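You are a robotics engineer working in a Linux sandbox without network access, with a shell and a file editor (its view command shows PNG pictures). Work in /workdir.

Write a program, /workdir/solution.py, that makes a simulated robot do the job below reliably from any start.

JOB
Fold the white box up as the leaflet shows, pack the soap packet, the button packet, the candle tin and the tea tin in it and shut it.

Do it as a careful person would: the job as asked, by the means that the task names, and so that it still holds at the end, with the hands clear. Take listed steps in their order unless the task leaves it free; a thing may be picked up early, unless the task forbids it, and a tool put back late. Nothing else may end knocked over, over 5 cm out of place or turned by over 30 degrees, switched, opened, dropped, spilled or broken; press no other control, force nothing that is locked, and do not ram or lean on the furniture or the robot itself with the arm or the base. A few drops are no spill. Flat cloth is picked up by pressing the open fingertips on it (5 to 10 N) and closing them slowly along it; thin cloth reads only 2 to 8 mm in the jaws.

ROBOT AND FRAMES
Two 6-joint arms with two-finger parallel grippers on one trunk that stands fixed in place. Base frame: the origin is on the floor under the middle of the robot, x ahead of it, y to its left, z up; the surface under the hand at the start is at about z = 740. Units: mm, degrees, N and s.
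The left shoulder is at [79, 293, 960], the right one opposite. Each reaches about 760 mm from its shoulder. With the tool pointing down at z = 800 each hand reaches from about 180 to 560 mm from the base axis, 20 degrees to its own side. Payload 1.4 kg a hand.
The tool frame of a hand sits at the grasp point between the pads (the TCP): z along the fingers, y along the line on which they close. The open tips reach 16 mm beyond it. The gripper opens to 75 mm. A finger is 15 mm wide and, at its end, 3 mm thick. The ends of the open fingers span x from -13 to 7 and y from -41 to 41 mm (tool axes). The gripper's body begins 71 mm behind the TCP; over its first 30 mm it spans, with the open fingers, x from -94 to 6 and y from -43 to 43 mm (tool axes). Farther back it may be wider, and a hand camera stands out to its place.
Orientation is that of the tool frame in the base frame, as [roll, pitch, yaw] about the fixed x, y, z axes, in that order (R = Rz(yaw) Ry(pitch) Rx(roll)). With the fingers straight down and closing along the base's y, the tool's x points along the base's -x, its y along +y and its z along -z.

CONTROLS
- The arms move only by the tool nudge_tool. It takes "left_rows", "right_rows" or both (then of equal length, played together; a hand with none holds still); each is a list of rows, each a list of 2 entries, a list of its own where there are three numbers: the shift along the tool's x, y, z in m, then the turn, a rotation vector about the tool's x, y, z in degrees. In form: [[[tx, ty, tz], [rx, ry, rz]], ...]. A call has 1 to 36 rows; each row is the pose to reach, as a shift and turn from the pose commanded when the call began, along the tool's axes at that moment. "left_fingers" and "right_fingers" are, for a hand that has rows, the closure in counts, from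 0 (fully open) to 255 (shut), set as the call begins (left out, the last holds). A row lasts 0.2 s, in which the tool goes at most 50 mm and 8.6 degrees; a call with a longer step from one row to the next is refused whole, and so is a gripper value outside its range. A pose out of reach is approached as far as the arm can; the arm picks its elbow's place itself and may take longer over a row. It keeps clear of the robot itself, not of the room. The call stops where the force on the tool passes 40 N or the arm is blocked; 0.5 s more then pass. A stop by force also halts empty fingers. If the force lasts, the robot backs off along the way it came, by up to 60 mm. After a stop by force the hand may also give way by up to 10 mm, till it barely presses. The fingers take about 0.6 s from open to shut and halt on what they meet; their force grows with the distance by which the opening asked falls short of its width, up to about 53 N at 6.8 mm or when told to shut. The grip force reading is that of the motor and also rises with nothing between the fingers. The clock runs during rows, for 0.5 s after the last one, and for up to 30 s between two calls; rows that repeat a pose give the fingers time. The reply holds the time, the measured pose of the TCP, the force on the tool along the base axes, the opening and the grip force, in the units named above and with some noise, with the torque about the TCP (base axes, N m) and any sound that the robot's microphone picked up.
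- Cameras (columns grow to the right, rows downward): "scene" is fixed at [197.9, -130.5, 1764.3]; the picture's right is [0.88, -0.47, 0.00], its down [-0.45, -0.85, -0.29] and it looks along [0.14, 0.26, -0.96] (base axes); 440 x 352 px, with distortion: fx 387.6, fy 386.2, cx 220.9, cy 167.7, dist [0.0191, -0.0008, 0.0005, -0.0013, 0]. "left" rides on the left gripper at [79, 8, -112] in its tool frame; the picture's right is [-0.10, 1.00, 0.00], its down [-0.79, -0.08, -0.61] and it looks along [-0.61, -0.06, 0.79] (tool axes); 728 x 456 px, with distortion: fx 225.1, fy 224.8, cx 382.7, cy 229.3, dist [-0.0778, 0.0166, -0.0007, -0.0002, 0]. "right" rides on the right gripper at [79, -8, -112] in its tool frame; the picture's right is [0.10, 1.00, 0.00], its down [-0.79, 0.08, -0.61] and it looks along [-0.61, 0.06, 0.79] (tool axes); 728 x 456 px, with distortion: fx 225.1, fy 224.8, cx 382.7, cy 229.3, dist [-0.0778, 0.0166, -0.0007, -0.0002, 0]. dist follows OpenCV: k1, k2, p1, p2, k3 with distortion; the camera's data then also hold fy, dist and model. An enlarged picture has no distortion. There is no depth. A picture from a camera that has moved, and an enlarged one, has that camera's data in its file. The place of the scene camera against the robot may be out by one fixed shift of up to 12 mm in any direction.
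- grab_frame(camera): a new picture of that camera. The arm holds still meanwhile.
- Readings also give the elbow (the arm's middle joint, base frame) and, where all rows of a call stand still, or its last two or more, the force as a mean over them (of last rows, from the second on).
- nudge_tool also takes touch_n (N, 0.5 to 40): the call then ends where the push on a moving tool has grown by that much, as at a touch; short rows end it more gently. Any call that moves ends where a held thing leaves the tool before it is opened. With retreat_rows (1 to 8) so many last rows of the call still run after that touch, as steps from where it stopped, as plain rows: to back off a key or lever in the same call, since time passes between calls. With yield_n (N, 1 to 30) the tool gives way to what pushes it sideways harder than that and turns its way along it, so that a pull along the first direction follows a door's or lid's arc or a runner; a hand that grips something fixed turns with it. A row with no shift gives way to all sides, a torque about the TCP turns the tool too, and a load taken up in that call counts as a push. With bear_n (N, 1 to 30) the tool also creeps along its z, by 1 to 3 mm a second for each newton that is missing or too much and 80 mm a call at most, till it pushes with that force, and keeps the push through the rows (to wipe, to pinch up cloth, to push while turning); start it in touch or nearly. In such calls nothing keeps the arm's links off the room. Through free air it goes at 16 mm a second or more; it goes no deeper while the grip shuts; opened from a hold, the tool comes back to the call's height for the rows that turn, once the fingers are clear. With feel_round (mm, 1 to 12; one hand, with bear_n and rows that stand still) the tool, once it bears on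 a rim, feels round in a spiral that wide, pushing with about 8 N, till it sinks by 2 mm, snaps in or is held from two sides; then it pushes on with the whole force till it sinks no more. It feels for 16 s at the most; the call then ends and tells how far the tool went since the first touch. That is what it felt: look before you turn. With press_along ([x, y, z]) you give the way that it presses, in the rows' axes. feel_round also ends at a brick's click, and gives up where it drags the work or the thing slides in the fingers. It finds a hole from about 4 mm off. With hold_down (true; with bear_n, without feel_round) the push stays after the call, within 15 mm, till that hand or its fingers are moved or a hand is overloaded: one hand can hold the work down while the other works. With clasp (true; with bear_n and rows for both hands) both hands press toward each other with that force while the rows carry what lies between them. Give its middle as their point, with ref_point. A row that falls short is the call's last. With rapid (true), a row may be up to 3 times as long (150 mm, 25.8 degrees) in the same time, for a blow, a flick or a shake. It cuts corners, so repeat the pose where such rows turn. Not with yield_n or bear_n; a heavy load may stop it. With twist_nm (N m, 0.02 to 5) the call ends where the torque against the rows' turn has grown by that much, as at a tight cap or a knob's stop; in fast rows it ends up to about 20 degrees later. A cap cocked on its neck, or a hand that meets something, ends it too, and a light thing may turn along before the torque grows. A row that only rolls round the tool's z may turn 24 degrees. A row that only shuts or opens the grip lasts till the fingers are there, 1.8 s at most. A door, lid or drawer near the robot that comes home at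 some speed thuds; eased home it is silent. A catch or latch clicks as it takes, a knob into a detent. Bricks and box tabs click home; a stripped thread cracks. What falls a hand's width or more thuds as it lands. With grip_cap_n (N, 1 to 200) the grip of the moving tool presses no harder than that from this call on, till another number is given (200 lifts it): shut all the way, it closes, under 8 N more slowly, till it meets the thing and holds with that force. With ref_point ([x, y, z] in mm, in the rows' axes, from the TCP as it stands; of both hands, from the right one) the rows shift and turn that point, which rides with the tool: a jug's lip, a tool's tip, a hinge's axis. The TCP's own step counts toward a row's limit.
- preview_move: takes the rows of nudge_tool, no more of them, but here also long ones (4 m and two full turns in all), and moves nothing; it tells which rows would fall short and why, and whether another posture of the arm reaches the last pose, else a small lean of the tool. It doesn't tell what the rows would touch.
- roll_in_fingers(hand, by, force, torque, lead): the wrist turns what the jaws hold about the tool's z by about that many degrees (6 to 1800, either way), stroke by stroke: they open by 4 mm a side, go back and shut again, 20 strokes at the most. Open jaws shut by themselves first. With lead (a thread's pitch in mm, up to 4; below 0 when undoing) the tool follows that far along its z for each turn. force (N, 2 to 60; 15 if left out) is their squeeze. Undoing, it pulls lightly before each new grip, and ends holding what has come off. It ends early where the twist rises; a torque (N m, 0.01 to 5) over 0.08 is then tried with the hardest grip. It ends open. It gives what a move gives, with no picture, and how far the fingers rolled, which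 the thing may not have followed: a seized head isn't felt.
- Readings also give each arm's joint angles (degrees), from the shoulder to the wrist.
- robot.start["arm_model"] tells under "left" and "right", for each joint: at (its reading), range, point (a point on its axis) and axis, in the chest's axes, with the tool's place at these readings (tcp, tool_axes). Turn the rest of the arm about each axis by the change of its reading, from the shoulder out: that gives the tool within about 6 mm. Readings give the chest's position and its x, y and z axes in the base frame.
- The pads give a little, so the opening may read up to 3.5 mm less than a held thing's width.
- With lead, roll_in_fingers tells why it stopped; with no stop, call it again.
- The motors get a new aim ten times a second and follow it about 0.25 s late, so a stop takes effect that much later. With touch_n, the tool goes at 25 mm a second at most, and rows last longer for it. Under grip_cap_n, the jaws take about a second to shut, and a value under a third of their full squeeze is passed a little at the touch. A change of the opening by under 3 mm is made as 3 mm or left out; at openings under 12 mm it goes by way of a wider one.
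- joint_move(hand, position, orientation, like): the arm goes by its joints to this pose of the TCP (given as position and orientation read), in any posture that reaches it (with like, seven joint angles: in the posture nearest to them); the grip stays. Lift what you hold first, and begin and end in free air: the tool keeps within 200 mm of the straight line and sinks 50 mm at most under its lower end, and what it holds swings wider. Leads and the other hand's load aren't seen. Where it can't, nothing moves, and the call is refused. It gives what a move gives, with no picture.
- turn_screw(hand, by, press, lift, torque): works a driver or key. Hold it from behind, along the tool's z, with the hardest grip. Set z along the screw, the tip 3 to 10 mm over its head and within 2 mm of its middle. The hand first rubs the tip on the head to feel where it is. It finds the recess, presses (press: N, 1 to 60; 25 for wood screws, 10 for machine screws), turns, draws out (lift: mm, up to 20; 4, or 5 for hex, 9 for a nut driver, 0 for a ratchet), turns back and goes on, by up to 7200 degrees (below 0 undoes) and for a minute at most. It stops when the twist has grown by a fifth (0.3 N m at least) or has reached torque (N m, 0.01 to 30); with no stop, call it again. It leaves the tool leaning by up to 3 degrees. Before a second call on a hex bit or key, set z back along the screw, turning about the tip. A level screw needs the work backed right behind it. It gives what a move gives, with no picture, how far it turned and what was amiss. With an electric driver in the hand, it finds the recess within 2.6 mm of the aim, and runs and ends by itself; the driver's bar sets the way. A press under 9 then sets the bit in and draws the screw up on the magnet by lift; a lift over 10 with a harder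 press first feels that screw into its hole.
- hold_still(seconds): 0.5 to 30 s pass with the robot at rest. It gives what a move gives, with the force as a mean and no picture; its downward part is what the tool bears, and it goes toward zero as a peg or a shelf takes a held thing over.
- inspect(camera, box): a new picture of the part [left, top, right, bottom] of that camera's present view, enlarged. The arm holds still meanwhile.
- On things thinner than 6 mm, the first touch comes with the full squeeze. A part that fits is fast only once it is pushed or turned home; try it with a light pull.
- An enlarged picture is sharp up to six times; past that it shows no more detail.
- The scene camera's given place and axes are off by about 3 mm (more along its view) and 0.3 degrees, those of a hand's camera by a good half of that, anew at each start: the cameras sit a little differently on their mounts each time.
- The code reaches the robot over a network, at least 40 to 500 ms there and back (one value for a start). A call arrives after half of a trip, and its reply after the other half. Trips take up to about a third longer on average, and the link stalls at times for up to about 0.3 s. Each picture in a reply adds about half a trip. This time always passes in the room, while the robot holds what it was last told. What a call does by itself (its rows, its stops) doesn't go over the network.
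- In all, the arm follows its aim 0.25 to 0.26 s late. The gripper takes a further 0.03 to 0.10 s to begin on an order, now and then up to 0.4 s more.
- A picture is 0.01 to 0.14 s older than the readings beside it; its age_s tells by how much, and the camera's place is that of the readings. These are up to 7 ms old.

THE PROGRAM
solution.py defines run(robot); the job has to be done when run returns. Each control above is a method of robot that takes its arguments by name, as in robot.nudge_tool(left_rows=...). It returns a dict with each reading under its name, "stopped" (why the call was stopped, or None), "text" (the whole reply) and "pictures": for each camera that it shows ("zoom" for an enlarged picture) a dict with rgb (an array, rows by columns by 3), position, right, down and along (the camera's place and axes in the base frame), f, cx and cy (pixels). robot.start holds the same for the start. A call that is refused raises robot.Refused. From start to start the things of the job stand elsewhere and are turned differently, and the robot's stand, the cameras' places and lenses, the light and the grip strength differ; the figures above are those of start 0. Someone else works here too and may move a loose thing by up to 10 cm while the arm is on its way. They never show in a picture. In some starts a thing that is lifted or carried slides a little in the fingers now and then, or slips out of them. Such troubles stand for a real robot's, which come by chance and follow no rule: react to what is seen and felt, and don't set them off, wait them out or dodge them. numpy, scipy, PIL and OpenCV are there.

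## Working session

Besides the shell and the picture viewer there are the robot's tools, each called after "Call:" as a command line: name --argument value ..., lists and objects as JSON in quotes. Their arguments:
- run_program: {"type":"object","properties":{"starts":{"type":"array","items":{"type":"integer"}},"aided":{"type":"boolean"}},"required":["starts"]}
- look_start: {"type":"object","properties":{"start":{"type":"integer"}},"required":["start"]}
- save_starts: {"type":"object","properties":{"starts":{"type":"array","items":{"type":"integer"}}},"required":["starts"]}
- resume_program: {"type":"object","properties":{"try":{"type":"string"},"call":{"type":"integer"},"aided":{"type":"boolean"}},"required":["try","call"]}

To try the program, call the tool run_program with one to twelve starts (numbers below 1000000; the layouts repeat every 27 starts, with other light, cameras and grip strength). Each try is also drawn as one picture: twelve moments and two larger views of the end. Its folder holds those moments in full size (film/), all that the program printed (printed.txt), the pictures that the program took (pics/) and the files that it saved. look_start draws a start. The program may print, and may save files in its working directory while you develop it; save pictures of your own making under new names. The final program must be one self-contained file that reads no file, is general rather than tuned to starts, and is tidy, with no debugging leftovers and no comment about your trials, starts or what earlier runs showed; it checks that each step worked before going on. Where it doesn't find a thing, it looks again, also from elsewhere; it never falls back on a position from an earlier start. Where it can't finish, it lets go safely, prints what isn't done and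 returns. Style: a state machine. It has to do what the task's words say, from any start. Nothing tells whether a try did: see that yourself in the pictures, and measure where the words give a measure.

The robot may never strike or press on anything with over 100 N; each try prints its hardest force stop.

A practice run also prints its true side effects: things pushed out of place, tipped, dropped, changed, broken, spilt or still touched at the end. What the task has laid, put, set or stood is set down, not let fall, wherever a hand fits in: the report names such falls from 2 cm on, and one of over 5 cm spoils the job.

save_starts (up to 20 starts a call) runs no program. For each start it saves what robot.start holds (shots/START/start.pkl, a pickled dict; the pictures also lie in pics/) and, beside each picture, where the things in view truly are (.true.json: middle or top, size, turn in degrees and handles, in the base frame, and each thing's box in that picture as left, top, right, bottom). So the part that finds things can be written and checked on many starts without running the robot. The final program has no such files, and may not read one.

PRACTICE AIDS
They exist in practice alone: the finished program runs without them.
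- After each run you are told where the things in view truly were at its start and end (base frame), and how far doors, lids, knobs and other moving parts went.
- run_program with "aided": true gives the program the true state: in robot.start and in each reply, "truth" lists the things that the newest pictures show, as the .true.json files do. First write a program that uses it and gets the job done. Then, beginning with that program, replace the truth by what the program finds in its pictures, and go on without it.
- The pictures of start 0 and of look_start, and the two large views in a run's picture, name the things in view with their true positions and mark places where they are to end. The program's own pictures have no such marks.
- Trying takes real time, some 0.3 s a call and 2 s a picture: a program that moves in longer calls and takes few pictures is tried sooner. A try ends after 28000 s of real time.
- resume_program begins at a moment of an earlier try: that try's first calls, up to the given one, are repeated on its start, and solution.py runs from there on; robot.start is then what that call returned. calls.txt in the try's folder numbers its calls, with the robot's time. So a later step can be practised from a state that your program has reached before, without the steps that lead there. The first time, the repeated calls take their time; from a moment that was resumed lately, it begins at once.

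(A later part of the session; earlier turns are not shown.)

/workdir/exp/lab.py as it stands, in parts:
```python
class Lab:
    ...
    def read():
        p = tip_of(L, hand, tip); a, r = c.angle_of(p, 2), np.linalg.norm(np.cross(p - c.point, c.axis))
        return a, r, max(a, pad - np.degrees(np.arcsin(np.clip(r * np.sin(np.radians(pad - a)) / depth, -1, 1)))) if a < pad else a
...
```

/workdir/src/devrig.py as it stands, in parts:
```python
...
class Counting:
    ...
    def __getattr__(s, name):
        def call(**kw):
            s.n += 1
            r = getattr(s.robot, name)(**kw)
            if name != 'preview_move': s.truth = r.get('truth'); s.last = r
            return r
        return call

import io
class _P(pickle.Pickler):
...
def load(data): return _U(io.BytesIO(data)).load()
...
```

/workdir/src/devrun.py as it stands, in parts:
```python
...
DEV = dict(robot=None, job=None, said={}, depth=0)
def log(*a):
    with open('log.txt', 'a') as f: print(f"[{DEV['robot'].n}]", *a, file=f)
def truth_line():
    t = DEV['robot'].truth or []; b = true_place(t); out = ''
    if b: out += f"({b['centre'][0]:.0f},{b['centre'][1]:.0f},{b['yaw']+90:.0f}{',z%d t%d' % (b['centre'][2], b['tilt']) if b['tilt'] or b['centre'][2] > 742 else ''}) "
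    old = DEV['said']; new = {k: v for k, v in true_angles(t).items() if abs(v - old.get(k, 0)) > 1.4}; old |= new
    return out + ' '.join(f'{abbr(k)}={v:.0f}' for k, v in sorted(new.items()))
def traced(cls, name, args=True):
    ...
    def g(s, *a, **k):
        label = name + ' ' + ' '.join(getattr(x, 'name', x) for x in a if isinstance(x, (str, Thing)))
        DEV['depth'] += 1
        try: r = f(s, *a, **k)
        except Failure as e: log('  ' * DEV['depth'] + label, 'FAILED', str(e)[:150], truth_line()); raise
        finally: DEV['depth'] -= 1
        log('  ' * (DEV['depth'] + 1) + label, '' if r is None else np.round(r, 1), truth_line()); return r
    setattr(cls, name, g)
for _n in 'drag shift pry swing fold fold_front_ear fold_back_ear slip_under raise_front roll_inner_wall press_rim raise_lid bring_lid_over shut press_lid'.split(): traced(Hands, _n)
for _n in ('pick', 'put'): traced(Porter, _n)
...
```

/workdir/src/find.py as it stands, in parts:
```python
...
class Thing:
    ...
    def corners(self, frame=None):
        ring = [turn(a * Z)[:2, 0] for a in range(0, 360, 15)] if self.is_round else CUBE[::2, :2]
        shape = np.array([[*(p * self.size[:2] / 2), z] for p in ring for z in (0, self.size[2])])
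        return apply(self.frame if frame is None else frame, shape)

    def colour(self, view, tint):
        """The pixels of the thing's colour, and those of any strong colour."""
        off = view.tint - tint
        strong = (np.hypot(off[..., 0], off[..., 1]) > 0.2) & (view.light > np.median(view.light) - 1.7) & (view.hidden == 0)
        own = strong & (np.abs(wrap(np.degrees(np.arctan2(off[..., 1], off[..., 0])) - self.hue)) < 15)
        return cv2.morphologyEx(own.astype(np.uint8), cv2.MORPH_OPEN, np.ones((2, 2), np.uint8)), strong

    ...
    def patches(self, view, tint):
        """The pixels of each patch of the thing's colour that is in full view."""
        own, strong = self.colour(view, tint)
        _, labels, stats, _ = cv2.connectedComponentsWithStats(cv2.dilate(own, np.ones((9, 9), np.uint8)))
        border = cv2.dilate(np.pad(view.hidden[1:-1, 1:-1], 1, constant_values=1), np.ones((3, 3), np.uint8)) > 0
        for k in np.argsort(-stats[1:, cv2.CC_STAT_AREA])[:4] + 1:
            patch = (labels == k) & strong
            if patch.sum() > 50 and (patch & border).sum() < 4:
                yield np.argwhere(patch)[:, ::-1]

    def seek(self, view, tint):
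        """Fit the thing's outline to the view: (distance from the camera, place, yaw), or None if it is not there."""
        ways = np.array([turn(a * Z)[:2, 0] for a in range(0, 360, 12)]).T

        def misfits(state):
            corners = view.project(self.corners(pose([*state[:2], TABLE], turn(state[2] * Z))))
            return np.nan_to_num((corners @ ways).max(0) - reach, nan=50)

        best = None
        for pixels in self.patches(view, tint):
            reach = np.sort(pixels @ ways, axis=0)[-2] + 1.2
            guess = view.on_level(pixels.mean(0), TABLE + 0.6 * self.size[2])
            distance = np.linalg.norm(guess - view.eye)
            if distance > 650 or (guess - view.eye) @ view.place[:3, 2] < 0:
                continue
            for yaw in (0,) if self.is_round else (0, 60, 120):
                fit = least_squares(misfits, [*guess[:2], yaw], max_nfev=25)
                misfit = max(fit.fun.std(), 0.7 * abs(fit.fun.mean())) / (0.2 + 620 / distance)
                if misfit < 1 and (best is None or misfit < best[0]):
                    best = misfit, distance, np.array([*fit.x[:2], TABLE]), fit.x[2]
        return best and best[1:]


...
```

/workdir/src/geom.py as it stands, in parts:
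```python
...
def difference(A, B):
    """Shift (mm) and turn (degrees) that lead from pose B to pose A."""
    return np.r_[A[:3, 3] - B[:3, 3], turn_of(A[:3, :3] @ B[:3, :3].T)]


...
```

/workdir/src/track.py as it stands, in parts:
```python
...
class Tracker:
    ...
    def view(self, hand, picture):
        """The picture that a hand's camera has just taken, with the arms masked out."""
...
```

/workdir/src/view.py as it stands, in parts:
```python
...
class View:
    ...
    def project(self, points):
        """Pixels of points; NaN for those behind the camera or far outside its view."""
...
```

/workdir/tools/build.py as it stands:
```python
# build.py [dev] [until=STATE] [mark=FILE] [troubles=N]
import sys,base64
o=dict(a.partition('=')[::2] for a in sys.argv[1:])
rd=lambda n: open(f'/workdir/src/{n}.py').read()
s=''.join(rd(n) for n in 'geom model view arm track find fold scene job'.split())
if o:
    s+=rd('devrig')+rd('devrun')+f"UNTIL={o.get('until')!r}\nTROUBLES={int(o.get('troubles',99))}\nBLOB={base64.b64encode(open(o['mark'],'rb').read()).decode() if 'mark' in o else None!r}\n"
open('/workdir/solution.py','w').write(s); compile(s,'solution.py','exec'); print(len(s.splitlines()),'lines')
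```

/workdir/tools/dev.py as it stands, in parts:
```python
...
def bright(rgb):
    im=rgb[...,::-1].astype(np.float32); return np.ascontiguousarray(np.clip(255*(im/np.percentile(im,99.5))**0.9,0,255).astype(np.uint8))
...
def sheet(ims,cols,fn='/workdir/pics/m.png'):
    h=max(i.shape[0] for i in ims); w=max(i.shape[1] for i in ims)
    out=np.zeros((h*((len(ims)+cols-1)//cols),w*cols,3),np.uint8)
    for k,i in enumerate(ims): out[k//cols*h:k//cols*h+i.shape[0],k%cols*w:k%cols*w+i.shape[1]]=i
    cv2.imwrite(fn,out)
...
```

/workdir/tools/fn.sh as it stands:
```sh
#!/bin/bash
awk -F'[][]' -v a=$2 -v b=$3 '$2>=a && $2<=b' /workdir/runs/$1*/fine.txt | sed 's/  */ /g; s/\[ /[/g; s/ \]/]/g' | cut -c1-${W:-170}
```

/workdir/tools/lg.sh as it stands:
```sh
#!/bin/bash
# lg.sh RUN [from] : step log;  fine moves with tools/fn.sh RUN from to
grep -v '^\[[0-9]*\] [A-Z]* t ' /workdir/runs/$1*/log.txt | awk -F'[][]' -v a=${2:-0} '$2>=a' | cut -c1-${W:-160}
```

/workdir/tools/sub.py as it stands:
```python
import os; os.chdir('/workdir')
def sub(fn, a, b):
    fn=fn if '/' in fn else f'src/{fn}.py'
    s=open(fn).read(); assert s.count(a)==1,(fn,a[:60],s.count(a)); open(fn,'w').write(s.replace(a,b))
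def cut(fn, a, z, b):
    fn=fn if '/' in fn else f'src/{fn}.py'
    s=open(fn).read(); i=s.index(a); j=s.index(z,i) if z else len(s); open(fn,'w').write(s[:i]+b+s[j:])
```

```bash
cd /workdir; tools/lg.sh 069_start51 | grep -v "^\[[0-9]*\]      *\(swing\|slip\)" | awk 'NR<32 || /FAIL|pick|put|locate/' | cut -c1-150 | head -70; ls runs/069_start51/seek_* | tail -5; cat tools/t_seek.py
```

```text
[28] table 232.0 715.0 box [412.8  38.2] 1.7 ([405.0, 40.0], 2.0) [[396.0, 274.0], [440.0, -154.0], [631.0, 319.0], [308.0, -236.0]] [(array([ 0.4,  1
[32]     look 0.93 (413,39,2) err(8,-1,-0) 
[37]   locate soap packet  (405,40,2) 
[48]   pick soap packet left  (405,40,2) 
[50]   put  FAILED stopped in row 2 (left hand): the held thing left the tool; the commanded pose is now the measured one (405,40,2) 
[50] FAILURE stopped in row 2 (left hand): the held thing left the tool; the commanded pose is now the measured one
[62]     look 0.93 (413,38,2) err(8,-2,-0) 
[67]   locate soap packet  (405,40,2) 
[78]   pick soap packet left  (405,40,2) 
[92]   put   (405,40,2) 
[96]     look 0.93 (413,39,2) err(8,-1,-0) 
[101]   locate button packet  (405,40,2) 
[112]   pick button packet right  (405,40,2) 
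[126]   put   (405,40,2) 
[130]     look 0.93 (413,38,2) err(8,-2,-0) 
[135]   locate tea tin  (405,40,2) 
[146]   pick tea tin right  (405,40,2) 
[160]   put   (405,40,2) 
[164]     look 0.93 (413,38,2) err(8,-2,-0) 
[178]   drag   (344,8,1) 
[182]     look 0.93 (352,6,1) err(8,-2,-0) 
[200]   pry left left side  (344,9,1) LS=8
[204]     look 0.95 (352,8,1) err(8,-1,-0) LS=7/8
[245]   fold left left side  (344,9,1) LS=80
[251]     look 0.91 (352,7,1) err(8,-2,-0) LS=79/80
[269]   pry right right side  (344,7,1) RS=8
[273]     look 0.93 (352,5,1) err(8,-2,-0) RS=7/8
[314]   fold right right side  (344,7,1) RS=80
[320]     look 0.89 (351,6,1) err(7,-1,-0) RS=79/80
[324]     look 0.88 (351,6,1) err(7,-1,-0) 
[345]   fold_back_ear left left back ear  (344,7,1) LBE=92 LS=78
[952]   locate soap packet  (315,-58,89) lid=-1
[963]   pick soap packet left  (315,-58,89) 
[977]   put   (315,-58,89) RBE=91
[986]   locate button packet  (315,-58,89) 
[997]   pick button packet right  (315,-58,89) 
[1011]   put   (315,-57,90) 
[1020]   locate candle tin  (315,-57,90) 
[1025]   locate candle tin  (315,-57,90) 
[1031]   pick candle tin left FAILED the candle tin is no longer under the hand (315,-57,90) 
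[1031] FAILURE the candle tin is no longer under the hand
[1048]   locate candle tin  (315,-57,90) 
[1053]   locate candle tin  (315,-57,90) 
[1059]   pick candle tin left FAILED the candle tin is no longer under the hand (315,-57,90) 
[1059] FAILURE the candle tin is no longer under the hand
[1076]   locate candle tin  (315,-57,90) 
[1081]   locate candle tin  (315,-57,90) 
[1087]   pick candle tin left FAILED the candle tin is no longer under the hand (315,-57,90) 
[1087] FAILURE the candle tin is no longer under the hand
[1104]   locate candle tin  (315,-57,90) 
[1109]   locate candle tin  (315,-57,90) 
[1115]   pick candle tin left FAILED the candle tin is no longer under the hand (315,-57,90) 
[1115] FAILURE the candle tin is no longer under the hand
[1132]   locate candle tin  (315,-57,90) 
[1137]   locate candle tin  (315,-57,90) 
[1143]   pick candle tin left FAILED the candle tin is no longer under the hand (315,-57,90) 
[1143] FAILURE the candle tin is no longer under the hand
[1160]   locate candle tin  (315,-57,90) 
[1165]   locate candle tin  (315,-57,90) 
[1171]   pick candle tin left FAILED the candle tin is no longer under the hand (315,-57,90) 
[1171] FAILURE the candle tin is no longer under the hand
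[1188]   locate candle tin  (315,-57,90) 
[1193]   locate candle tin  (315,-57,90) 
[1199]   pick candle tin left FAILED the candle tin is no longer under the hand (315,-57,90) 
[1199] FAILURE the candle tin is no longer under the hand
[1211] FAILURE could not pack the candle tin in 7 tries
runs/069_start51/seek_955.pkl
runs/069_start51/seek_958.pkl
runs/069_start51/seek_986.pkl
runs/069_start51/seek_989.pkl
runs/069_start51/seek_992.pkl
# t_seek.py seek.pkl ... : what each thing's search gives, and the pictures
exec(open('/workdir/tools/dev.py').read())
ims=[]
for f in sys.argv[1:]:
    V,things,tints,T=load(open(f,'rb').read()); v=V[0]; T={t['name']:t for t in T or []}
    im=bright(v.rgb); cs,_=cv2.findContours(v.hidden,cv2.RETR_LIST,cv2.CHAIN_APPROX_NONE); cv2.drawContours(im,cs,-1,(0,200,200),1)
    for t in things:
        if t.name in T and not t.packed:
            r=t.seek(v,tints[v.hand]); print(f[-18:],t.name,'was',t.place,'now',r and (round(r[0]),r[1],round(r[2])),'true',T[t.name]['centre'],T[t.name]['yaw'])
            if t.place is not None:
                px=v.project(t.corners())
                if np.isfinite(px).all(): cv2.polylines(im,[cv2.convexHull(px.round().astype(np.int32))],True,(0,0,255),1)
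    ims.append(im[100:,180:580])
sheet(ims,3)
```

```bash
cd /workdir; ls runs/069_start65/mark_10*; python3 tools/build.py dev mark=runs/069_start65/mark_1055.pkl; ls runs/069_start51/seek_10[23]*; python3 tools/t_seek.py runs/069_start51/seek_1025.pkl runs/069_start51/seek_102[6-9].pkl runs/069_start51/seek_103[01].pkl 2>&1 | tail; tools/fn.sh 069_start51 37 60; cat runs/069_start51/printed.txt | head -8 | cut -c1-200
```

```text
runs/069_start65/mark_1017.pkl
runs/069_start65/mark_1051.pkl
runs/069_start65/mark_1055.pkl
2093 lines
runs/069_start51/seek_1020.pkl
runs/069_start51/seek_1025.pkl
runs/069_start51/seek_1028.pkl
runs/069_start51/seek_1031.pkl
rt51/seek_1025.pkl candle tin was [631.1 318.9 740. ] now (252, array([631.3, 319.2, 740. ]), 1) true [621.0, 322.0, 750.0] -149.0
rt51/seek_1025.pkl tea tin was [ 311.2 -321.5  740. ] now None true [305.0, -319.0, 750.0] 146.0
rt51/seek_1028.pkl candle tin was [631.3 319.2 740. ] now (159, array([630. , 317.1, 740. ]), 1) true [621.0, 322.0, 750.0] -149.0
rt51/seek_1028.pkl tea tin was [ 311.2 -321.5  740. ] now None true [305.0, -319.0, 750.0] 146.0
rt51/seek_1031.pkl candle tin was [630.  317.1 740. ] now None true [621.0, 322.0, 750.0] -149.0
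rt51/seek_1031.pkl tea tin was [ 311.2 -321.5  740. ] now None true [305.0, -319.0, 750.0] 146.0
[39] fly (405, 40, 2) | l [-9.3 233.3 42.6] F [0. 0.2 -1.1] g70 
[42] pick (405, 40, 2) | l [-8.9 236.4 8.3] F [0. 0.2 -1.1] g70 
[45] pick (405, 40, 2) | l [-11.2 236.9 6.1] F [-0.1 0.1 0.1] g70 
[47] grip (405, 40, 2) | l [-10.8 237.1 5.6] F [-0.1 0.1 0.4] g40 
[50] put (405, 40, 2) | l [-11.6 236.6 37.1] F [0. 0. 0.] g26 
Trouble while trying to fold the sides up: stopped in row 2 (left hand): the held thing left the tool; the commanded pose is now the measured one
Trouble while backing off: stopped in row 1 (left hand): the held thing left the tool; the commanded pose is now the measured one
Trouble while trying to pack the things: the candle tin is no longer under the hand
Trouble while trying to pack the things: the candle tin is no longer under the hand
Trouble while trying to pack the things: the candle tin is no longer under the hand
Trouble while trying to pack the things: the candle tin is no longer under the hand
Trouble while trying to pack the things: the candle tin is no longer under the hand
Trouble while trying to pack the things: the candle tin is no longer under the hand
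```

View /workdir/pics/m.png

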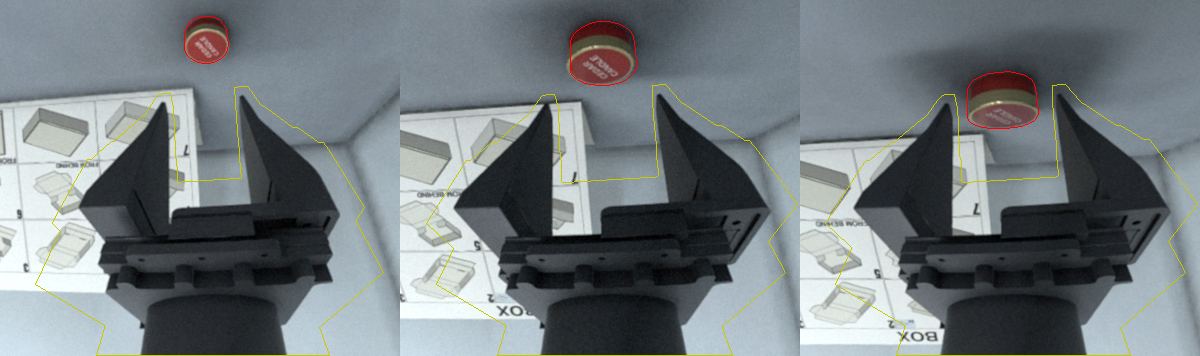

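```bash
cd /workdir; cat > /tmp/t.py <<'EOF'
exec(open('/workdir/tools/dev.py').read())
V,things,tints,T=load(open('runs/069_start51/seek_1031.pkl','rb').read()); v=V[0]; t=things[2]
own,strong=t.colour(v,tints[v.hand]); im=bright(v.rgb); a=im.copy(); a[strong]=(0,255,255); a[own>0]=(0,0,255)
for p in t.patches(v,tints[v.hand]): print(len(p),p.min(0),p.max(0))
print(v.project(t.corners()).min(0),v.project(t.corners()).max(0))
off=v.tint-tints[v.hand]
for y in range(170,232,5): print(y, off[y,383].round(2), np.hypot(*off[y,383]).round(2), v.rgb[y,383])
sheet([cv2.resize(x[150:250,320:450],None,fx=3,fy=3,interpolation=0) for x in (im,a)],2)
EOF
python3 /tmp/t.py
```

```text
1425 [349 172] [414 203]
1389 [350 202] [417 227]
[347.4 171.4] [418.1 228.3]
170 [0. 0.] 0.04 [22 24 26]
175 [ 1. -0.] 1.03 [33  8  9]
180 [ 1.1 -0.1] 1.09 [38 10 11]
185 [ 1.1 -0.1] 1.08 [40 11 10]
190 [ 0.2 -0.3] 0.36 [47 42 32]
195 [ 0.1 -0.3] 0.33 [45 45 35]
200 [ 0.1 -0.3] 0.32 [54 52 40]
205 [ 0.4 -0.1] 0.47 [55 35 33]
210 [ 0.4 -0.1] 0.37 [66 48 49]
215 [ 0.3 -0. ] 0.28 [70 58 60]
220 [ 0.2 -0.1] 0.25 [65 55 57]
225 [ 0.4 -0. ] 0.42 [57 38 39]
230 [ 0. -0.] 0.02 [67 75 78]
```

View /workdir/pics/m.png

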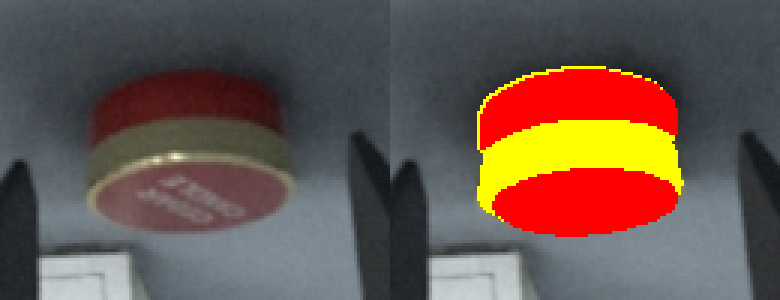

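Call:
resume_program --try "069_start65" --call 1055 --aided true

```text
start 65: the program ran to its end; ended at 1056 s after 73 calls; force stops 0; side effects: none; picture: runs/070_start65/film.png
truly, at the start (base frame, mm): white box middle [354.0, 82.0, 741.0], turned -94.0 degrees; soap packet middle [357.0, 322.0, 749.0], turned -113.0 degrees; white box inside top [356.0, 82.0, 743.0], turned -94.0 degrees; button packet middle [339.0, -147.0, 749.0], turned -120.0 degrees; candle tin middle [482.0, 325.0, 750.0], turned -21.0 degrees; tea tin middle [267.0, -274.0, 750.0], turned 163.0 degrees; white box right side middle [346.0, -38.0, 741.0], turned to 0.0 degrees (shut 90.0, open 0.0); white box right front ear middle [252.0, -32.0, 741.0], turned to -0.0 degrees (shut 90.0, open 0.0); white box right back ear middle [438.0, -44.0, 741.0], turned to 0.0 degrees (shut 90.0, open 0.0); white box left front ear middle [267.0, 208.0, 741.0], turned to -0.0 degrees (shut 90.0, open 0.0); white box left side middle [362.0, 202.0, 741.0], turned to 0.0 degrees (shut 90.0, open 0.0); white box front wall middle [262.0, 88.0, 741.0], turned to -0.0 degrees (shut 90.0, open 0.0); white box wall top middle [235.0, 89.0, 741.0], turned to -0.0 degrees (shut 90.0, open 0.0); white box back wall middle [447.0, 76.0, 741.0], turned to -0.0 degrees (shut 90.0, open 0.0); white box inner wall middle [208.0, 91.0, 741.0], turned to -0.0 degrees (shut 90.0, open 0.0); white box right lid wing middle [530.0, -40.0, 741.0], turned to 0.0 degrees (shut 90.0, open 0.0)
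truly, at the end (base frame, mm): white box inside top [326.0, -65.0, 743.0], turned -1.0 degrees; white box wall top middle [324.0, -133.0, 789.0], turned to 87.3 degrees (shut 90.0, open 0.0); white box front wall middle [324.0, -136.0, 765.0], turned to 89.4 degrees (shut 90.0, open 0.0); white box inner wall middle [324.0, -129.0, 766.0], turned to 91.8 degrees (shut 90.0, open 0.0); white box lid flap middle [324.0, -125.0, 770.0], turned to 87.0 degrees (shut 90.0, open 0.0); white box left front ear middle [257.0, -131.0, 765.0], turned to 89.6 degrees (shut 90.0, open 0.0); white box lid middle [326.0, -60.0, 789.0], turned to 92.5 degrees (shut 90.0, open 0.0); orange t-shirt middle [432.0, -481.0, 766.0], its own corners (two of the hem, then the upper outer ends) [[451.0, -481.0, 741.0], [395.0, -442.0, 741.0], [360.0, -419.0, 745.0], [522.0, -519.0, 741.0]], the middle of its top edge [382.0, -377.0, 741.0], 24% lying open; white box left lid wing middle [234.0, -61.0, 771.0], turned to 90.8 degrees (shut 90.0, open 0.0); white box right side middle [423.0, -69.0, 765.0], turned to 89.3 degrees (shut 90.0, open 0.0); white box left side middle [229.0, -65.0, 765.0], turned to 89.2 degrees (shut 90.0, open 0.0); white box back wall middle [328.0, 3.0, 765.0], turned to 87.3 degrees (shut 90.0, open 0.0); white box left back ear middle [257.0, 1.0, 765.0], turned to 89.4 degrees (shut 90.0, open 0.0); white box leaflet middle [739.0, 132.0, 873.0], turned -81.0 degrees
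truly, parts that move: white box right side turns from 90 (shut) to 0 (open) degrees: 0 at the start, 0 to 135.2 on the way, 89.3 at the end; white box right front ear turns from 90 (shut) to 0 (open) degrees: -0 at the start, -1.7 to 146.7 on the way, 89.6 at the end; white box right back ear turns from 90 (shut) to 0 (open) degrees: 0 at the start, -1.7 to 160.2 on the way, 89.4 at the end; white box left front ear turns from 90 (shut) to 0 (open) degrees: -0 at the start, -0.9 to 145 on the way, 89.6 at the end; white box left side turns from 90 (shut) to 0 (open) degrees: 0 at the start, 0 to 134.6 on the way, 89.2 at the end; white box front wall turns from 90 (shut) to 0 (open) degrees: -0 at the start, -0 to 95.2 on the way, 89.4 at the end; white box wall top turns from 90 (shut) to 0 (open) degrees: -0 at the start, -0 to 97.6 on the way, 87.3 at the end; white box back wall turns from 90 (shut) to 0 (open) degrees: -0 at the start, -0.7 to 90.5 on the way, 87.3 at the end
The box is folded, packed and shut.
```

```bash
cd /workdir; cat > /tmp/e2.py <<'EOF'
exec(open('tools/sub.py').read())
cut('find', '        """The pixels of each patch of the thing\'s colour', "    def seek(", '''        """The pixels of each patch of the thing's colour that is in full view; bands of other colours may run through it."""
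        own, strong = self.colour(view, tint)
        border = cv2.dilate(np.pad(view.hidden[1:-1, 1:-1], 1, constant_values=1), np.ones((3, 3), np.uint8)) > 0
        for band in (9, 21):
            _, labels, stats, _ = cv2.connectedComponentsWithStats(cv2.dilate(own, np.ones((band, band), np.uint8)))
            for k in np.argsort(-stats[1:, cv2.CC_STAT_AREA])[:4] + 1:
                patch = (labels == k) & strong
                if patch.sum() > 50 and (patch & border).sum() < 4:
                    yield np.argwhere(patch)[:, ::-1]

''')
EOF
python3 /tmp/e2.py; python3 tools/t_seek.py runs/069_start51/seek_1031.pkl | head -1; tools/fn.sh 070_start65 1084 1110 | sed 's/| l [^|]*|/|/; s/ go ([^)]*)//'; cat tools/t_seek3.py | head -20; for r in 43 49 53; do echo == $r; tools/lg.sh 069_start$r | grep -B2 -A3 "FAILURE" | cut -c1-220; done
```

```text
rt51/seek_1031.pkl candle tin was [630.  317.1 740. ] now (142, array([629.2, 317.3, 740. ]), 3) true [621.0, 322.0, 750.0] -149.0
[1085] flap=75 lid=60 | r [-66.9 -39.3 86.6] F [0.6 -0.1 -2.2] g66 
[1087] flap=82 lid=63 | r [-64.3 -39.7 77.3] F [1.4 0.1 -2.7] g66 
[1089] flap=89 lid=65 | r [-61.3 -39.3 71.] F [2. 0.1 -2.2] g66 
[1091] flap=97 | r [-56. -39.3 69.6] F [2.6 0.1 -1.6] g66 
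[1093] flap=102 | r [-53.8 -39.3 66.9] F [2.8 -0. -2.3] g66 
[1095] flap=104 lid=68 | r [-52.6 -39.3 62.4] F [3.3 -0.3 -4.5] g66 
[1097] back=89 flap=99 lid=78 | r [9.9 -38.7 63.5] F [3.7 0.1 -5.2] g66 
[1099] lid=86 flap=92 | r [9.3 -39.2 54.2] F [2.7 0.2 -5.1] g66 
[1101] back=87 lid=88 flap=90 | r [13.3 -40. 53.6] F [-0.8 -0. -4.3] g75 
[1103] lid=91 flap=88 | r [12.2 -40.6 50.4] F [-0.9 0.2 -6.2] g75 
[1105] | r [-28.8 -37.3 52.9] F [-0.6 -0.3 1.2] g75 
[1107] | r [-29.9 -36.6 126.8] F [-0.5 -0.4 1.2] g75 
# statistics of the things' outline fits: misfit against true error
exec(open('/workdir/tools/dev.py').read())
import glob
ways = np.array([turn(a * Z)[:2, 0] for a in range(0, 360, 12)]).T
rows=[]
for f in sorted(glob.glob('runs/06[0-9]_*/seek_*.pkl')):
    try: V,things,tints,T=load(open(f,'rb').read())
    except Exception as e: continue
    v=V[0]; T={t['name']:t for t in T or []}
    for t in things:
        if t.packed: continue
        for pixels in t.patches(v,tints[v.hand]):
            reach = np.sort(pixels @ ways, axis=0)[-2] + 1.2
            guess = v.on_level(pixels.mean(0), TABLE + 0.6 * t.size[2]); distance = np.linalg.norm(guess - v.eye)
            if distance > 650 or (guess - v.eye) @ v.place[:3, 2] < 0: continue
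            def misfits(state):
                corners = v.project(t.corners(pose([*state[:2], TABLE], turn(state[2] * Z))))
                return np.nan_to_num((corners @ ways).max(0) - reach, nan=50)
            fit=min((least_squares(misfits, [*guess[:2], yaw], max_nfev=25) for yaw in ((0,) if t.is_round else (0,60,120))),key=lambda f:f.cost)
            size=np.mean([np.ptp(v.project(t.corners(pose([*fit.x[:2], TABLE], turn(fit.x[2] * Z))))@w) for w in ways.T])
== 43
[913]   pick soap packet left  (331,-60,89) 
[917]   put  FAILED stopped in row 17 (left hand): the held thing left the tool; the commanded pose is now the measured one (331,-60,89) back=36
[917] FAILURE stopped in row 17 (left hand): the held thing left the tool; the commanded pose is now the measured one
[925]     look 0.74 (327,-61,89) err(-4,-1,0) rim=90/86
[930]   locate soap packet  (331,-60,89) 
[941]   pick soap packet left  (331,-60,89) 
== 49
[71]   locate candle tin  (294,-42,20) 
[74]   pick candle tin left FAILED the candle tin is no longer under the hand (294,-42,20) 
[74] FAILURE the candle tin is no longer under the hand
[86]     look 0.97 (291,-40,21) err(-3,2,1) 
[91]   locate candle tin  (294,-42,20) 
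[102]   pick candle tin left  (294,-42,20) 
[104]   put  FAILED stopped in row 2 (left hand): the held thing left the tool; the commanded pose is now the measured one (294,-42,20) 
[104] FAILURE stopped in row 2 (left hand): the held thing left the tool; the commanded pose is now the measured one
[116]     look 0.97 (291,-40,21) err(-3,2,1) 
[121]   locate candle tin  (294,-42,20) 
[132]   pick candle tin left  (294,-42,20) 
== 53
[932]     look 0.61 (321,-63,88) err(-3,8,1) flap=17/13
[932]     lookF 0.60 (321,-63,88) err(-3,8,1) flap=18/13
[933] FAILURE right hand would fall short: row 2, 3, 4 (row 2: joint 4 at its end (1 is at the shoulder); short by 21.0 mm and 4.0 degrees; no clear posture rea
[940]     look 0.64 (320,-64,88) err(-4,7,1) flap=17/13
[940]     lookF 0.58 (320,-65,88) err(-4,6,1) flap=14/13
[944]     look 0.66 (320,-63,88) err(-4,8,1) flap=19/13
```

```bash
cd /workdir; tools/fn.sh 069_start43 905 945; cat runs/069_start43/printed.txt | cut -c1-200; echo; cat runs/069_start53/printed.txt | cut -c1-420; tools/lg.sh 069_start53 860 | head -32; grep -n "^ *93[0-9]\b" runs/069_start53/calls.txt | cut -c1-200
```

```text
[907] pick (331, -60, 89) | l [404.2 52.6 5.8] F [0.1 0.1 0.1] g70 
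[910] pick (331, -60, 89) | l [404.4 52.9 5.6] F [0. 0.2 0.5] g70 
[912] grip (331, -60, 89) | l [404.7 53.4 5.1] F [0. 0. 0.8] g40 
[915] put (331, -60, 89) | l [404.2 55.3 35.7] F [-0. -0.2 2.1] g40 
[917] fly (331, -60, 89) | l [238.4 7.2 165.9] F [0. 0. 0.] g7 thud
[927] fly (331, -60, 89) | r [-226.5 3. 162.4] F [-0. -0. -1.4] g0 
[929] fly (331, -60, 89) | l [276.1 5. 126.] F [0.3 -0.1 -1.5] g0 
[932] fly (331, -60, 89) | l [279.6 15.5 40.5] F [0.1 0.2 -0.4] g70 
[935] pick (331, -60, 89) | l [279.3 19.4 7.6] F [-0.1 0.1 -1.6] g70 
[938] pick (331, -60, 89) | l [278.7 20.2 6.5] F [-0. 0.2 -0.3] g70 
[940] grip (331, -60, 89) | l [278.6 20.7 5.6] F [0.1 0.2 0.5] g40 
[943] put (331, -60, 89) | l [278.8 23. 34.8] F [0.1 -0.1 2.4] g40 
[945] fly (331, -60, 89) | l [386.1 20.5 37.6] F [-0.1 0. 0.7] g40 
Trouble while trying to pack the things: stopped in row 17 (left hand): the held thing left the tool; the commanded pose is now the measured one
The box is folded, packed and shut.

Trouble while trying to fold the lid's flap: right hand would fall short: row 2, 3, 4 (row 2: joint 4 at its end (1 is at the shoulder); short by 21.0 mm and 4.0 degrees; no clear posture reaches the last pose from here; it does with the tool turned by [15.0, 0.0, 0.0] degrees about the base axes)
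Trouble while backing off: right hand would fall short: row 3 (row 3: joint 4 at its end (1 is at the shoulder); short by 27.0 mm and 1.0 degrees; no clear posture reaches the last pose from here; it does with the tool turned by [15.0, 0.0, 0.0] degrees about the base axes)
The box is folded, packed and shut.
[886]     swing  104.1 (325,-69,88) back=2 flap=17 lid=16
[888]   fold left flap  (325,-69,88) back=-0 flap=13 lid=1
[894]     look 0.67 (322,-61,89) err(-3,8,1) flap=14/13 RW=96/92
[924]     swing  106.3 (324,-71,87) back=1 flap=17 lid=18
[926]   fold left flap  (324,-71,87) flap=13 lid=3
[932]     look 0.61 (321,-63,88) err(-3,8,1) flap=17/13
[932]     lookF 0.60 (321,-63,88) err(-3,8,1) flap=18/13
[933] FAILURE right hand would fall short: row 2, 3, 4 (row 2: joint 4 at its end (1 is at the shoulder); short by 21.0 mm and 4.0 degrees; no clear posture rea
[940]     look 0.64 (320,-64,88) err(-4,7,1) flap=17/13
[940]     lookF 0.58 (320,-65,88) err(-4,6,1) flap=14/13
[944]     look 0.66 (320,-63,88) err(-4,8,1) flap=19/13
[978]     swing  111.1 (324,-71,87,z743 t0) back=-1 flap=104 lid=1
[980]   fold left flap  (324,-71,87,z743 t0) flap=54
[986]     look 0.67 (320,-63,88) err(-4,8,1) flap=54/54
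[990]     look 0.66 (320,-64,88) err(-4,7,1) 
[990]     lookF 0.66 (320,-64,88) err(-4,7,1) 
[994]     look 0.71 (320,-64,88) err(-4,7,1) 
[1015]     slip_under right  (325,-69,88,z743 t1) back=0 lid=4
[1035]     swing  95.9 (325,-69,88) back=86 lid=15
[1040]   raise_lid   (325,-69,88) flap=51
[1044]     look 0.62 (322,-62,89) err(-3,7,1) back=34 lid=3/3 RW=96/92
[1044]     lookF 0.62 (322,-62,89) err(-3,7,1) back=34 lid=3/3 RW=96/92
[1048]     look 0.63 (322,-63,89) err(-3,6,1) back=35 lid=1/3 RW=97/92
[1052]     look 0.70 (322,-62,89) err(-3,7,1) RW=96/92
[1057]   locate soap packet  (325,-69,88) lid=3
[1068]   pick soap packet left  (325,-69,88) 
[1082]   put   (325,-69,88) back=34 RBE=90
[1086]     look 0.70 (322,-62,89) err(-3,7,1) RW=96/92
[1091]   locate button packet  (325,-69,88) 
[1102]   pick button packet right  (325,-69,88) 
[1116]   put   (325,-69,88) 
[1120]     look 0.71 (322,-61,89) err(-3,8,1) 
930:930 944.1 s nudge_tool
931:931 944.2 s grab_frame
932:932 944.5 s grab_frame
933:933 946.7 s preview_move
934:934 946.9 s preview_move
935:935 947.7 s joint_move
936:936 948.6 s joint_move
937:937 948.8 s preview_move
938:938 950.4 s nudge_tool
939:939 950.6 s grab_frame
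```

```bash
cd /workdir; grep -l "left the tool" runs/06*/log.txt | while read f; do echo $f $(grep -c "pick .* [lr][ei][fg]h\?t  " $f) $(grep -n "pick \|FAILURE.*left the" $f | awk '/FAILURE/{print "after pick#" n, $0; next} !/FAILED/{n++}' | cut -c1-70); done; ls -d runs/06[0-9]_start* | wc -l; tools/lg.sh 069_start53 770 | head -16; tools/fn.sh 069_start53 800 872 | cut -c1-130
```

```text
runs/060_start41/log.txt 1 after pick#1 60:[516] FAILURE stopped in row 1 (right hand): the held after pick#1 64:[554] FAILURE stopped in row 3 (right hand): the held
runs/065_start50/log.txt 7 after pick#7 139:[1140] FAILURE stopped in row 3 (right hand): the hel
runs/069_start43/log.txt 8 after pick#3 113:[917] FAILURE stopped in row 17 (left hand): the held
runs/069_start49/log.txt 9 after pick#2 18:[104] FAILURE stopped in row 2 (left hand): the held t
runs/069_start51/log.txt 6 after pick#1 8:[50] FAILURE stopped in row 2 (left hand): the held thi
38
[798]     swing  160.1 (254,-3,-1) RW=156
[801]   fold right right wing  (254,-3,-1) RW=92
[807]     look 0.72 (250,2,0) err(-4,5,1) RW=93/92
[811]     look 0.80 (250,3,0) err(-4,6,1) 
[826]   shift right  (327,-68,89) 
[830]     look 0.67 (323,-61,89) err(-4,7,0) 
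[848]   pry left flap  (327,-66,89) flap=11
[852]     look 0.64 (324,-58,89) err(-3,8,0) flap=10/11
[852]     lookF 0.64 (324,-58,89) err(-3,8,0) flap=10/11
[856]     look 0.67 (324,-58,89) err(-3,8,0) flap=11/11
[886]     swing  104.1 (325,-69,88) back=2 flap=17 lid=16
[888]   fold left flap  (325,-69,88) back=-0 flap=13 lid=1
[894]     look 0.67 (322,-61,89) err(-3,8,1) flap=14/13 RW=96/92
[924]     swing  106.3 (324,-71,87) back=1 flap=17 lid=18
[926]   fold left flap  (324,-71,87) flap=13 lid=3
[932]     look 0.61 (321,-63,88) err(-3,8,1) flap=17/13
[801] go (254, -3, -1) RW=92 | r [182.1 -101.4 87.] F [-0.2 -1. 1.5] g35 
[815] go (254, -3, -1) | r [6. -95.6 71.5] F [-0.2 -0.1 -2.] g40 
[817] go (254, -3, -1) | r [6. -95.6 30.4] F [-0.2 -0. -2.1] g40 
[819] grip (254, -2, -1) | r [5.8 -97.2 28.7] F [-0.1 0.1 -1.1] g2 
[822] shif (327, -68, 89) | r [2.8 -96. 29.2] F [0. -0.2 -0.7] g2 
[824] grip (327, -68, 89) | r [2.7 -96.5 29.1] F [0.1 -0.1 -0.6] g36 
[826] lift (327, -68, 89) | r [2.5 -95.1 71.6] F [0.3 0.1 1.] g36 
[832] go (327, -68, 89) | l [250.9 -1.3 13.1] F [0.2 0.3 -1.] g74 
[834] go (327, -68, 89) | l [251.3 1.3 0.4] F [-0.1 -0.1 -2.7] g74 
[836] go (327, -68, 89) | l [222.9 1.8 -2.4] F [0.2 0.2 -20.7] g74 
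[838] go (327, -68, 89) | l [220.7 1.5 -2.1] F [-5.4 0.2 -20.5] g74 
[840] go (327, -66, 89) | l [220. 1.3 -1.9] F [-5.3 0.1 -20.6] g67 
[842] go (327, -66, 89) flap=29 | l [206.3 0.4 -3.6] F [-5.6 0.1 -20.9] g64 
[844] go (327, -66, 89) | l [208.6 1. -4.] F [0.1 0.1 -20.9] g64 
[846] go (327, -66, 89) flap=11 | l [217.7 0.8 -1.6] F [-0.1 0.2 -21.] g74 
[848] go (327, -66, 89) | l [253.1 0.7 57.1] F [-0. 0.2 0.8] g75 
[864] go (327, -66, 89) | l [279.1 0.5 24.2] F [-1.1 0.1 -0.8] g35 
[866] go (327, -66, 89) | l [294.4 1.6 1.3] F [-0.4 -0.1 -0.7] g35 
[868] go (327, -66, 89) | l [276.7 2.9 1.6] F [-0.2 0.1 1.2] g35 
[870] go (326, -67, 89) flap=12 lid=4 | l [273.1 2.9 9.1] F [-0.8 -0.3 1.9] g35 
[872] go (326, -67, 88) flap=13 lid=6 | l [270.9 1.2 16.7] F [-0.7 -0.1 1.6] g35 
```

```bash
cd /workdir; cat > /tmp/t.py <<'EOF'
exec(open('/workdir/tools/dev.py').read())
for n in (807,811,830,852,856,894,932,940,944,986):
    s=load(open(f'runs/069_start53/look_{n}_0.pkl','rb').read())[0]
    a=s.arms['right'] if hasattr(s,'arms') else s.rig.arms['right']
    print(n, a.reading[:3,3], 'd',difference(a.told,a.reading), 'q',a.q, 'tq-q',a.told_q-a.q)
print(a.low,a.high)
EOF
python3 /tmp/t.py; sed -n '/class Kinematics/,$p' src/geom.py
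```

```text
807 [ 384.7 -117.   907.2] d [ 0.8  0.6  3.5 -0.3 -0.5 -0.4] q [19.6 27.5 88.9 58.5 73.2 21. ] tq-q [ 0.2 -0.4 -0.3  0.2  0.4  0.5]
811 [ 404.2 -113.8  912.4] d [ 1.7 -2.3 -1.7 -0.3 -0.  -0.2] q [19.2 31.3 81.9 61.5 73.3 20.6] tq-q [-0.3  0.3 -0.1 -0.1  0.2 -0.1]
830 [334. -30. 911.] d [ 0.2  0.8  0.3  0.1 -0.1 -0.5] q [34.7 24.1 93.1 52.6 75.8 36.5] tq-q [ 0.  -0.1  0.2 -0.3  0.   0.5]
852 [333.5 -30.9 911.3] d [ 0.5  0.4 -0.   0.1 -0.1 -0.3] q [34.6 23.8 93.4 52.5 75.9 36.6] tq-q [-0.  -0.   0.1 -0.2 -0.   0.3]
856 [321.7 -11.7 965. ] d [ 1.7  2.7 -0.6 -0.2 -0.1 -0.2] q [41.1 28.3 72.9 73.4 84.4 41.8] tq-q [ 0.2  0.8 -1.   0.3  0.3  0.4]
894 [330.  -39.6 991.7] d [  4.3  11.8 -80.4   2.6  -0.6  -0.3] q [34.6 22.4 76.6 72.7 77.6 36.3] tq-q [  0.3   1.8  16.4 -20.4  -1.7   0.9]
932 [331.3 -40.7 990.6] d [  3.9  10.3 -79.4   2.8  -0.6  -0. ] q [34.4 22.5 76.7 72.6 77.8 36.3] tq-q [  0.1   1.5  16.5 -20.2  -1.9   0.5]
940 [336.3 -30.8 914.5] d [-1.1  0.4 -3.3  0.   0.5 -0.1] q [34.5 23.6 92.9 52.7 76.1 36.6] tq-q [ 0.   0.4  0.3 -0.3 -0.3  0.2]
944 [324.   -9.6 963.3] d [ 0.6  0.7  1.  -0.2 -0.2 -0. ] q [41.  29.1 72.1 73.4 84.3 42. ] tq-q [ 0.1  0.2 -0.6  0.4  0.3  0.2]
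986 [333.8 -29.4 910.4] d [ 0.7 -3.   0.9  0.  -0.2  0.1] q [34.7 24.  93.4 52.2 75.8 37.1] tq-q [-0.4 -0.3  0.3  0.1 -0.  -0.5]
[-148.  -88.    2.  -88.    2. -118.] [173. 118. 175.  88. 178. 118.]
class Kinematics:
    """The six joints of one arm."""

    def __init__(self, start, hand):
        model = start['arm_model'][hand]
        self.used = [i for i, axis in enumerate(model['axis']) if np.any(axis)]
        chest = pose(np.round(start['chest position']), np.array(start['chest axes']).T)
        self.at = np.array(model['at'])[self.used]
        self.low, self.high = np.array(model['range'])[self.used].T
        self.points = apply(chest, np.array(model['point'])[self.used])
        self.axes = np.array([unit(chest[:3, :3] @ model['axis'][i]) for i in self.used])
        self.tool = chest @ pose(model['tcp'], Rotation.from_matrix(np.array(model['tool_axes']).T).as_matrix())

    def chain(self, q):
        """Tool pose, and point and axis of every joint."""
        T, points, axes = np.eye(4), [], []
        for point, axis, angle in zip(self.points, self.axes, q - self.at):
            points.append(apply(T, point))
            axes.append(T[:3, :3] @ axis)
            T = T @ about(point, axis * angle)
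        return T @ self.tool, np.array(points), np.array(axes)

    def jacobian(self, q):
        """Tool pose, and its shift (mm) and turn (degrees) for a degree of each joint."""
        T, points, axes = self.chain(q)
        return T, np.vstack([np.radians(np.cross(axes, T[:3, 3] - points)).T, axes.T])

    def solve(self, goal, q):
        """Joint angles for a pose, found from q on, and the room (degrees) left to the nearest joint's end."""
        q = np.array(q, float)
        weight = np.array([1, 1, 1, 3, 3, 3.0])
        for _ in range(40):
            T, J = self.jacobian(q)
            error = difference(goal, T) * weight
            if np.abs(error).max() < 0.02:
                return q, min((q - self.low).min(), (self.high - q).min())
            J = J * weight[:, None]
            step = np.linalg.solve(J.T @ J + 0.01 * np.eye(6), J.T @ error)
            q += step * min(1.0, 20.0 / np.abs(step).max())
        return q, -99.0


CUBE = np.array([(x, y, z) for x in (-1, 1) for y in (-1, 1) for z in (-1, 1)], float)
```

```bash
cd /workdir; cat > /tmp/e3.py <<'EOF'
exec(open('tools/sub.py').read())
sub('devrig', "            if name != 'preview_move': s.truth = r.get('truth'); s.last = r\n", """            if name != 'preview_move': s.truth = r.get('truth'); s.last = r
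            if name != 'grab_frame':
                with open('texts.txt', 'a') as f: print(f'[{s.n}]', name[:5], ' / '.join(l for l in r['text'].split('\\n') if not l.startswith(('left_', 'right_', 'chest', 'time_s', 'truth')))[:400], file=f)
""")
sub('devrun', "for _n in 'drag shift", "for _n in 'hold drag shift")
sub('devrun', "        log('  ' * (DEV['depth'] + 1) + label,", "        if name != 'hold': log('  ' * (DEV['depth'] + 1) + label,")
sub('devrun', "truth_line()); return r", "truth_line())\n        return r")
EOF
python3 /tmp/e3.py; ls runs/069_start53/mark_8*; python3 tools/build.py dev mark=runs/069_start53/mark_848.pkl troubles=0 until=lid
```

```text
runs/069_start53/mark_803.pkl
runs/069_start53/mark_807.pkl
runs/069_start53/mark_826.pkl
runs/069_start53/mark_848.pkl
runs/069_start53/mark_890.pkl
2097 lines
```

Call:
resume_program --try "069_start53" --call 848 --aided true

```text
start 53: the program ran to its end; ended at 949 s after 90 calls; force stops 0; side effects: none; picture: runs/071_start53/film.png
truly, at the start (base frame, mm): white box middle [326.0, 10.0, 741.0], turned -80.0 degrees; soap packet middle [598.0, 195.0, 749.0], turned -70.0 degrees; white box inside top [328.0, 10.0, 743.0], turned -80.0 degrees; button packet middle [275.0, -295.0, 749.0], turned 79.0 degrees; candle tin middle [365.0, 243.0, 750.0], turned -125.0 degrees; tea tin middle [433.0, -218.0, 750.0], turned -41.0 degrees; white box left side middle [304.0, 128.0, 741.0], turned to 0.0 degrees (shut 90.0, open 0.0); white box left back ear middle [395.0, 145.0, 741.0], turned to 0.0 degrees (shut 90.0, open 0.0); white box left front ear middle [211.0, 111.0, 741.0], turned to -0.0 degrees (shut 90.0, open 0.0); white box right front ear middle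 [254.0, -125.0, 741.0], turned to -0.0 degrees (shut 90.0, open 0.0); white box back wall middle [417.0, 27.0, 741.0], turned to -0.0 degrees (shut 90.0, open 0.0); white box right side middle [347.0, -108.0, 741.0], turned to 0.0 degrees (shut 90.0, open 0.0); white box front wall middle [235.0, -7.0, 741.0], turned to -0.0 degrees (shut 90.0, open 0.0); white box wall top middle [208.0, -11.0, 741.0], turned to -0.0 degrees (shut 90.0, open 0.0); white box left lid wing middle [486.0, 151.0, 741.0], turned to 0.0 degrees (shut 90.0, open 0.0); white box inner wall middle [182.0, -16.0, 741.0], turned to -0.0 degrees (shut 90.0, open 0.0)
truly, at the end (base frame, mm): white box middle [323.0, -71.0, 742.0], turned -3.0 degrees; soap packet middle [472.0, 316.0, 749.0], turned 179.0 degrees; white box inside top [324.0, -69.0, 743.0], turned -3.0 degrees; button packet middle [268.0, -320.0, 749.0], turned 0.0 degrees; candle tin middle [369.0, 337.0, 750.0], turned -120.0 degrees; tea tin middle [439.0, -247.0, 750.0], turned -53.0 degrees; white box lid flap middle [336.0, 191.0, 757.0], turned to 12.9 degrees (shut 90.0, open 0.0); white box lid middle [332.0, 109.0, 746.0], turned to 4.4 degrees (shut 90.0, open 0.0); white box left lid wing middle [240.0, 115.0, 764.0], turned to 89.3 degrees (shut 90.0, open 0.0); white box right lid wing middle [423.0, 106.0, 764.0], turned to 92.4 degrees (shut 90.0, open 0.0); white box wall top middle [320.0, -137.0, 789.0], turned to 88.6 degrees (shut 90.0, open 0.0); white box right back ear middle [397.0, -10.0, 765.0], turned to 92.7 degrees (shut 90.0, open 0.0); white box left back ear middle [256.0, -3.0, 765.0], turned to 91.0 degrees (shut 90.0, open 0.0); white box back wall middle [328.0, 22.0, 742.0], turned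 to -0.0 degrees (shut 90.0, open 0.0); white box inner wall middle [321.0, -133.0, 766.0], turned to 90.5 degrees (shut 90.0, open 0.0); white box right side middle [420.0, -75.0, 765.0], turned to 89.7 degrees (shut 90.0, open 0.0)
truly, parts that move: white box left side turns from 90 (shut) to 0 (open) degrees: 0 at the start, 0 to 133.7 on the way, 89.1 at the end; white box left back ear turns from 90 (shut) to 0 (open) degrees: 0 at the start, 0 to 160.2 on the way, 91 at the end; white box left front ear turns from 90 (shut) to 0 (open) degrees: -0 at the start, -0 to 145 on the way, 89.6 at the end; white box right front ear turns from 90 (shut) to 0 (open) degrees: -0 at the start, -3.8 to 144.8 on the way, 89.6 at the end; white box back wall turns from 90 (shut) to 0 (open) degrees: -0 at the start, -0.6 to 1.3 on the way, -0 at the end; white box right side turns from 90 (shut) to 0 (open) degrees: 0 at the start, 0 to 136.3 on the way, 89.7 at the end; white box front wall turns from 90 (shut) to 0 (open) degrees: -0 at the start, -0 to 96.2 on the way, 89.4 at the end; white box wall top turns from 90 (shut) to 0 (open) degrees: -0 at the start, -0 to 97.5 on the way, 88.6 at the end
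Trouble while trying to fold the lid's flap: right hand would fall short: row 2, 3, 4 (row 2: joint 4 at its end (1 is at the shoulder); short by 20.0 mm and 4.0 degrees; no clear posture reaches the last pose from here; it does with the tool turned by [15.0, 0.0, 0.0] degrees about the base axes)
Trouble while backing off: right hand would fall short: row 3 (row 3: joint 4 at its end (1 is at the shoulder); short by 28.0 mm and 1.0 degrees; no clear posture reaches the last pose from here; it does with the tool turned by [15.0, 0.0, 0.0] degrees about the base axes)
halted at flap
```

```bash
cd /workdir; awk -F'[][]' '$2>=853 && $2<=864' runs/071_start53/texts.txt | cut -c1-420; tools/fn.sh 071_start53 857 864; sed 's/^\[[0-9]*\] //; s/[-0-9.]\+/N/g' runs/071_start53/texts.txt | cut -c1-150 | sort | uniq -c | sort -rn | head -8
```

```text
[853] previ every row is in reach
[854] nudge left joints allow a turn about the tool's z of: [140.0, -110.0] / right joints allow a turn about the tool's z of: [70.0, -170.0]
[857] previ every row is in reach
[858] nudge right hand out of reach, approached as far as the arm can: row 7 (row 7: the arm would meet the other arm; short by 26.0 mm and 2.0 degrees) / right joints allow a turn about the tool's z of: [60.0, 0.0]
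[859] previ every row is in reach
[860] nudge right joints allow a turn about the tool's z of: [60.0, 0.0]
[861] previ every row is in reach
[862] nudge right joints allow a turn about the tool's z of: [70.0, -90.0]
[863] previ every row is in reach
[864] nudge left joints allow a turn about the tool's z of: [110.0, -140.0]
[858] go (327, -66, 89) RW=92 LW=89 RBE=93 flap=11 LBE=91 RS=90 LS=89 rim=89 | r [166.1 -0. 91.8] F [22.1 0.1 -26.9] g0 
[860] go (327, -66, 89) | r [168.3 3.2 74.4] F [21.3 0.4 -27.3] g0 
[862] go (327, -66, 89) inner=90 LFE=90 | r [90.2 38. 1.8] F [11.5 4.1 -34.4] g0 
[864] go (327, -66, 89) | l [279. 1.1 24.5] F [-1.2 -0.1 -1.] g35 
     39 previ every row is in reach
     27 nudge left joints allow a turn about the tool's z of: [N, N]
      7 nudge right joints allow a turn about the tool's z of: [N, N]
      4 nudge left joints allow a turn about the tool's z of: [N, N] / right joints allow a turn about the tool's z of: [N, N]
      2 joint 
      1 previ right hand would fall short: row N, N, N (row N: joint N at its end (N is at the shoulder); short by N mm and N degrees; no clear posture reache
      1 previ right hand would fall short: row N (row N: joint N at its end (N is at the shoulder); short by N mm and N degrees; no clear posture reaches the 
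      1 nudge right hand out of reach, approached as far as the arm can: row N (row N: the arm would meet the other arm; short by N mm and N degrees) / right 
```

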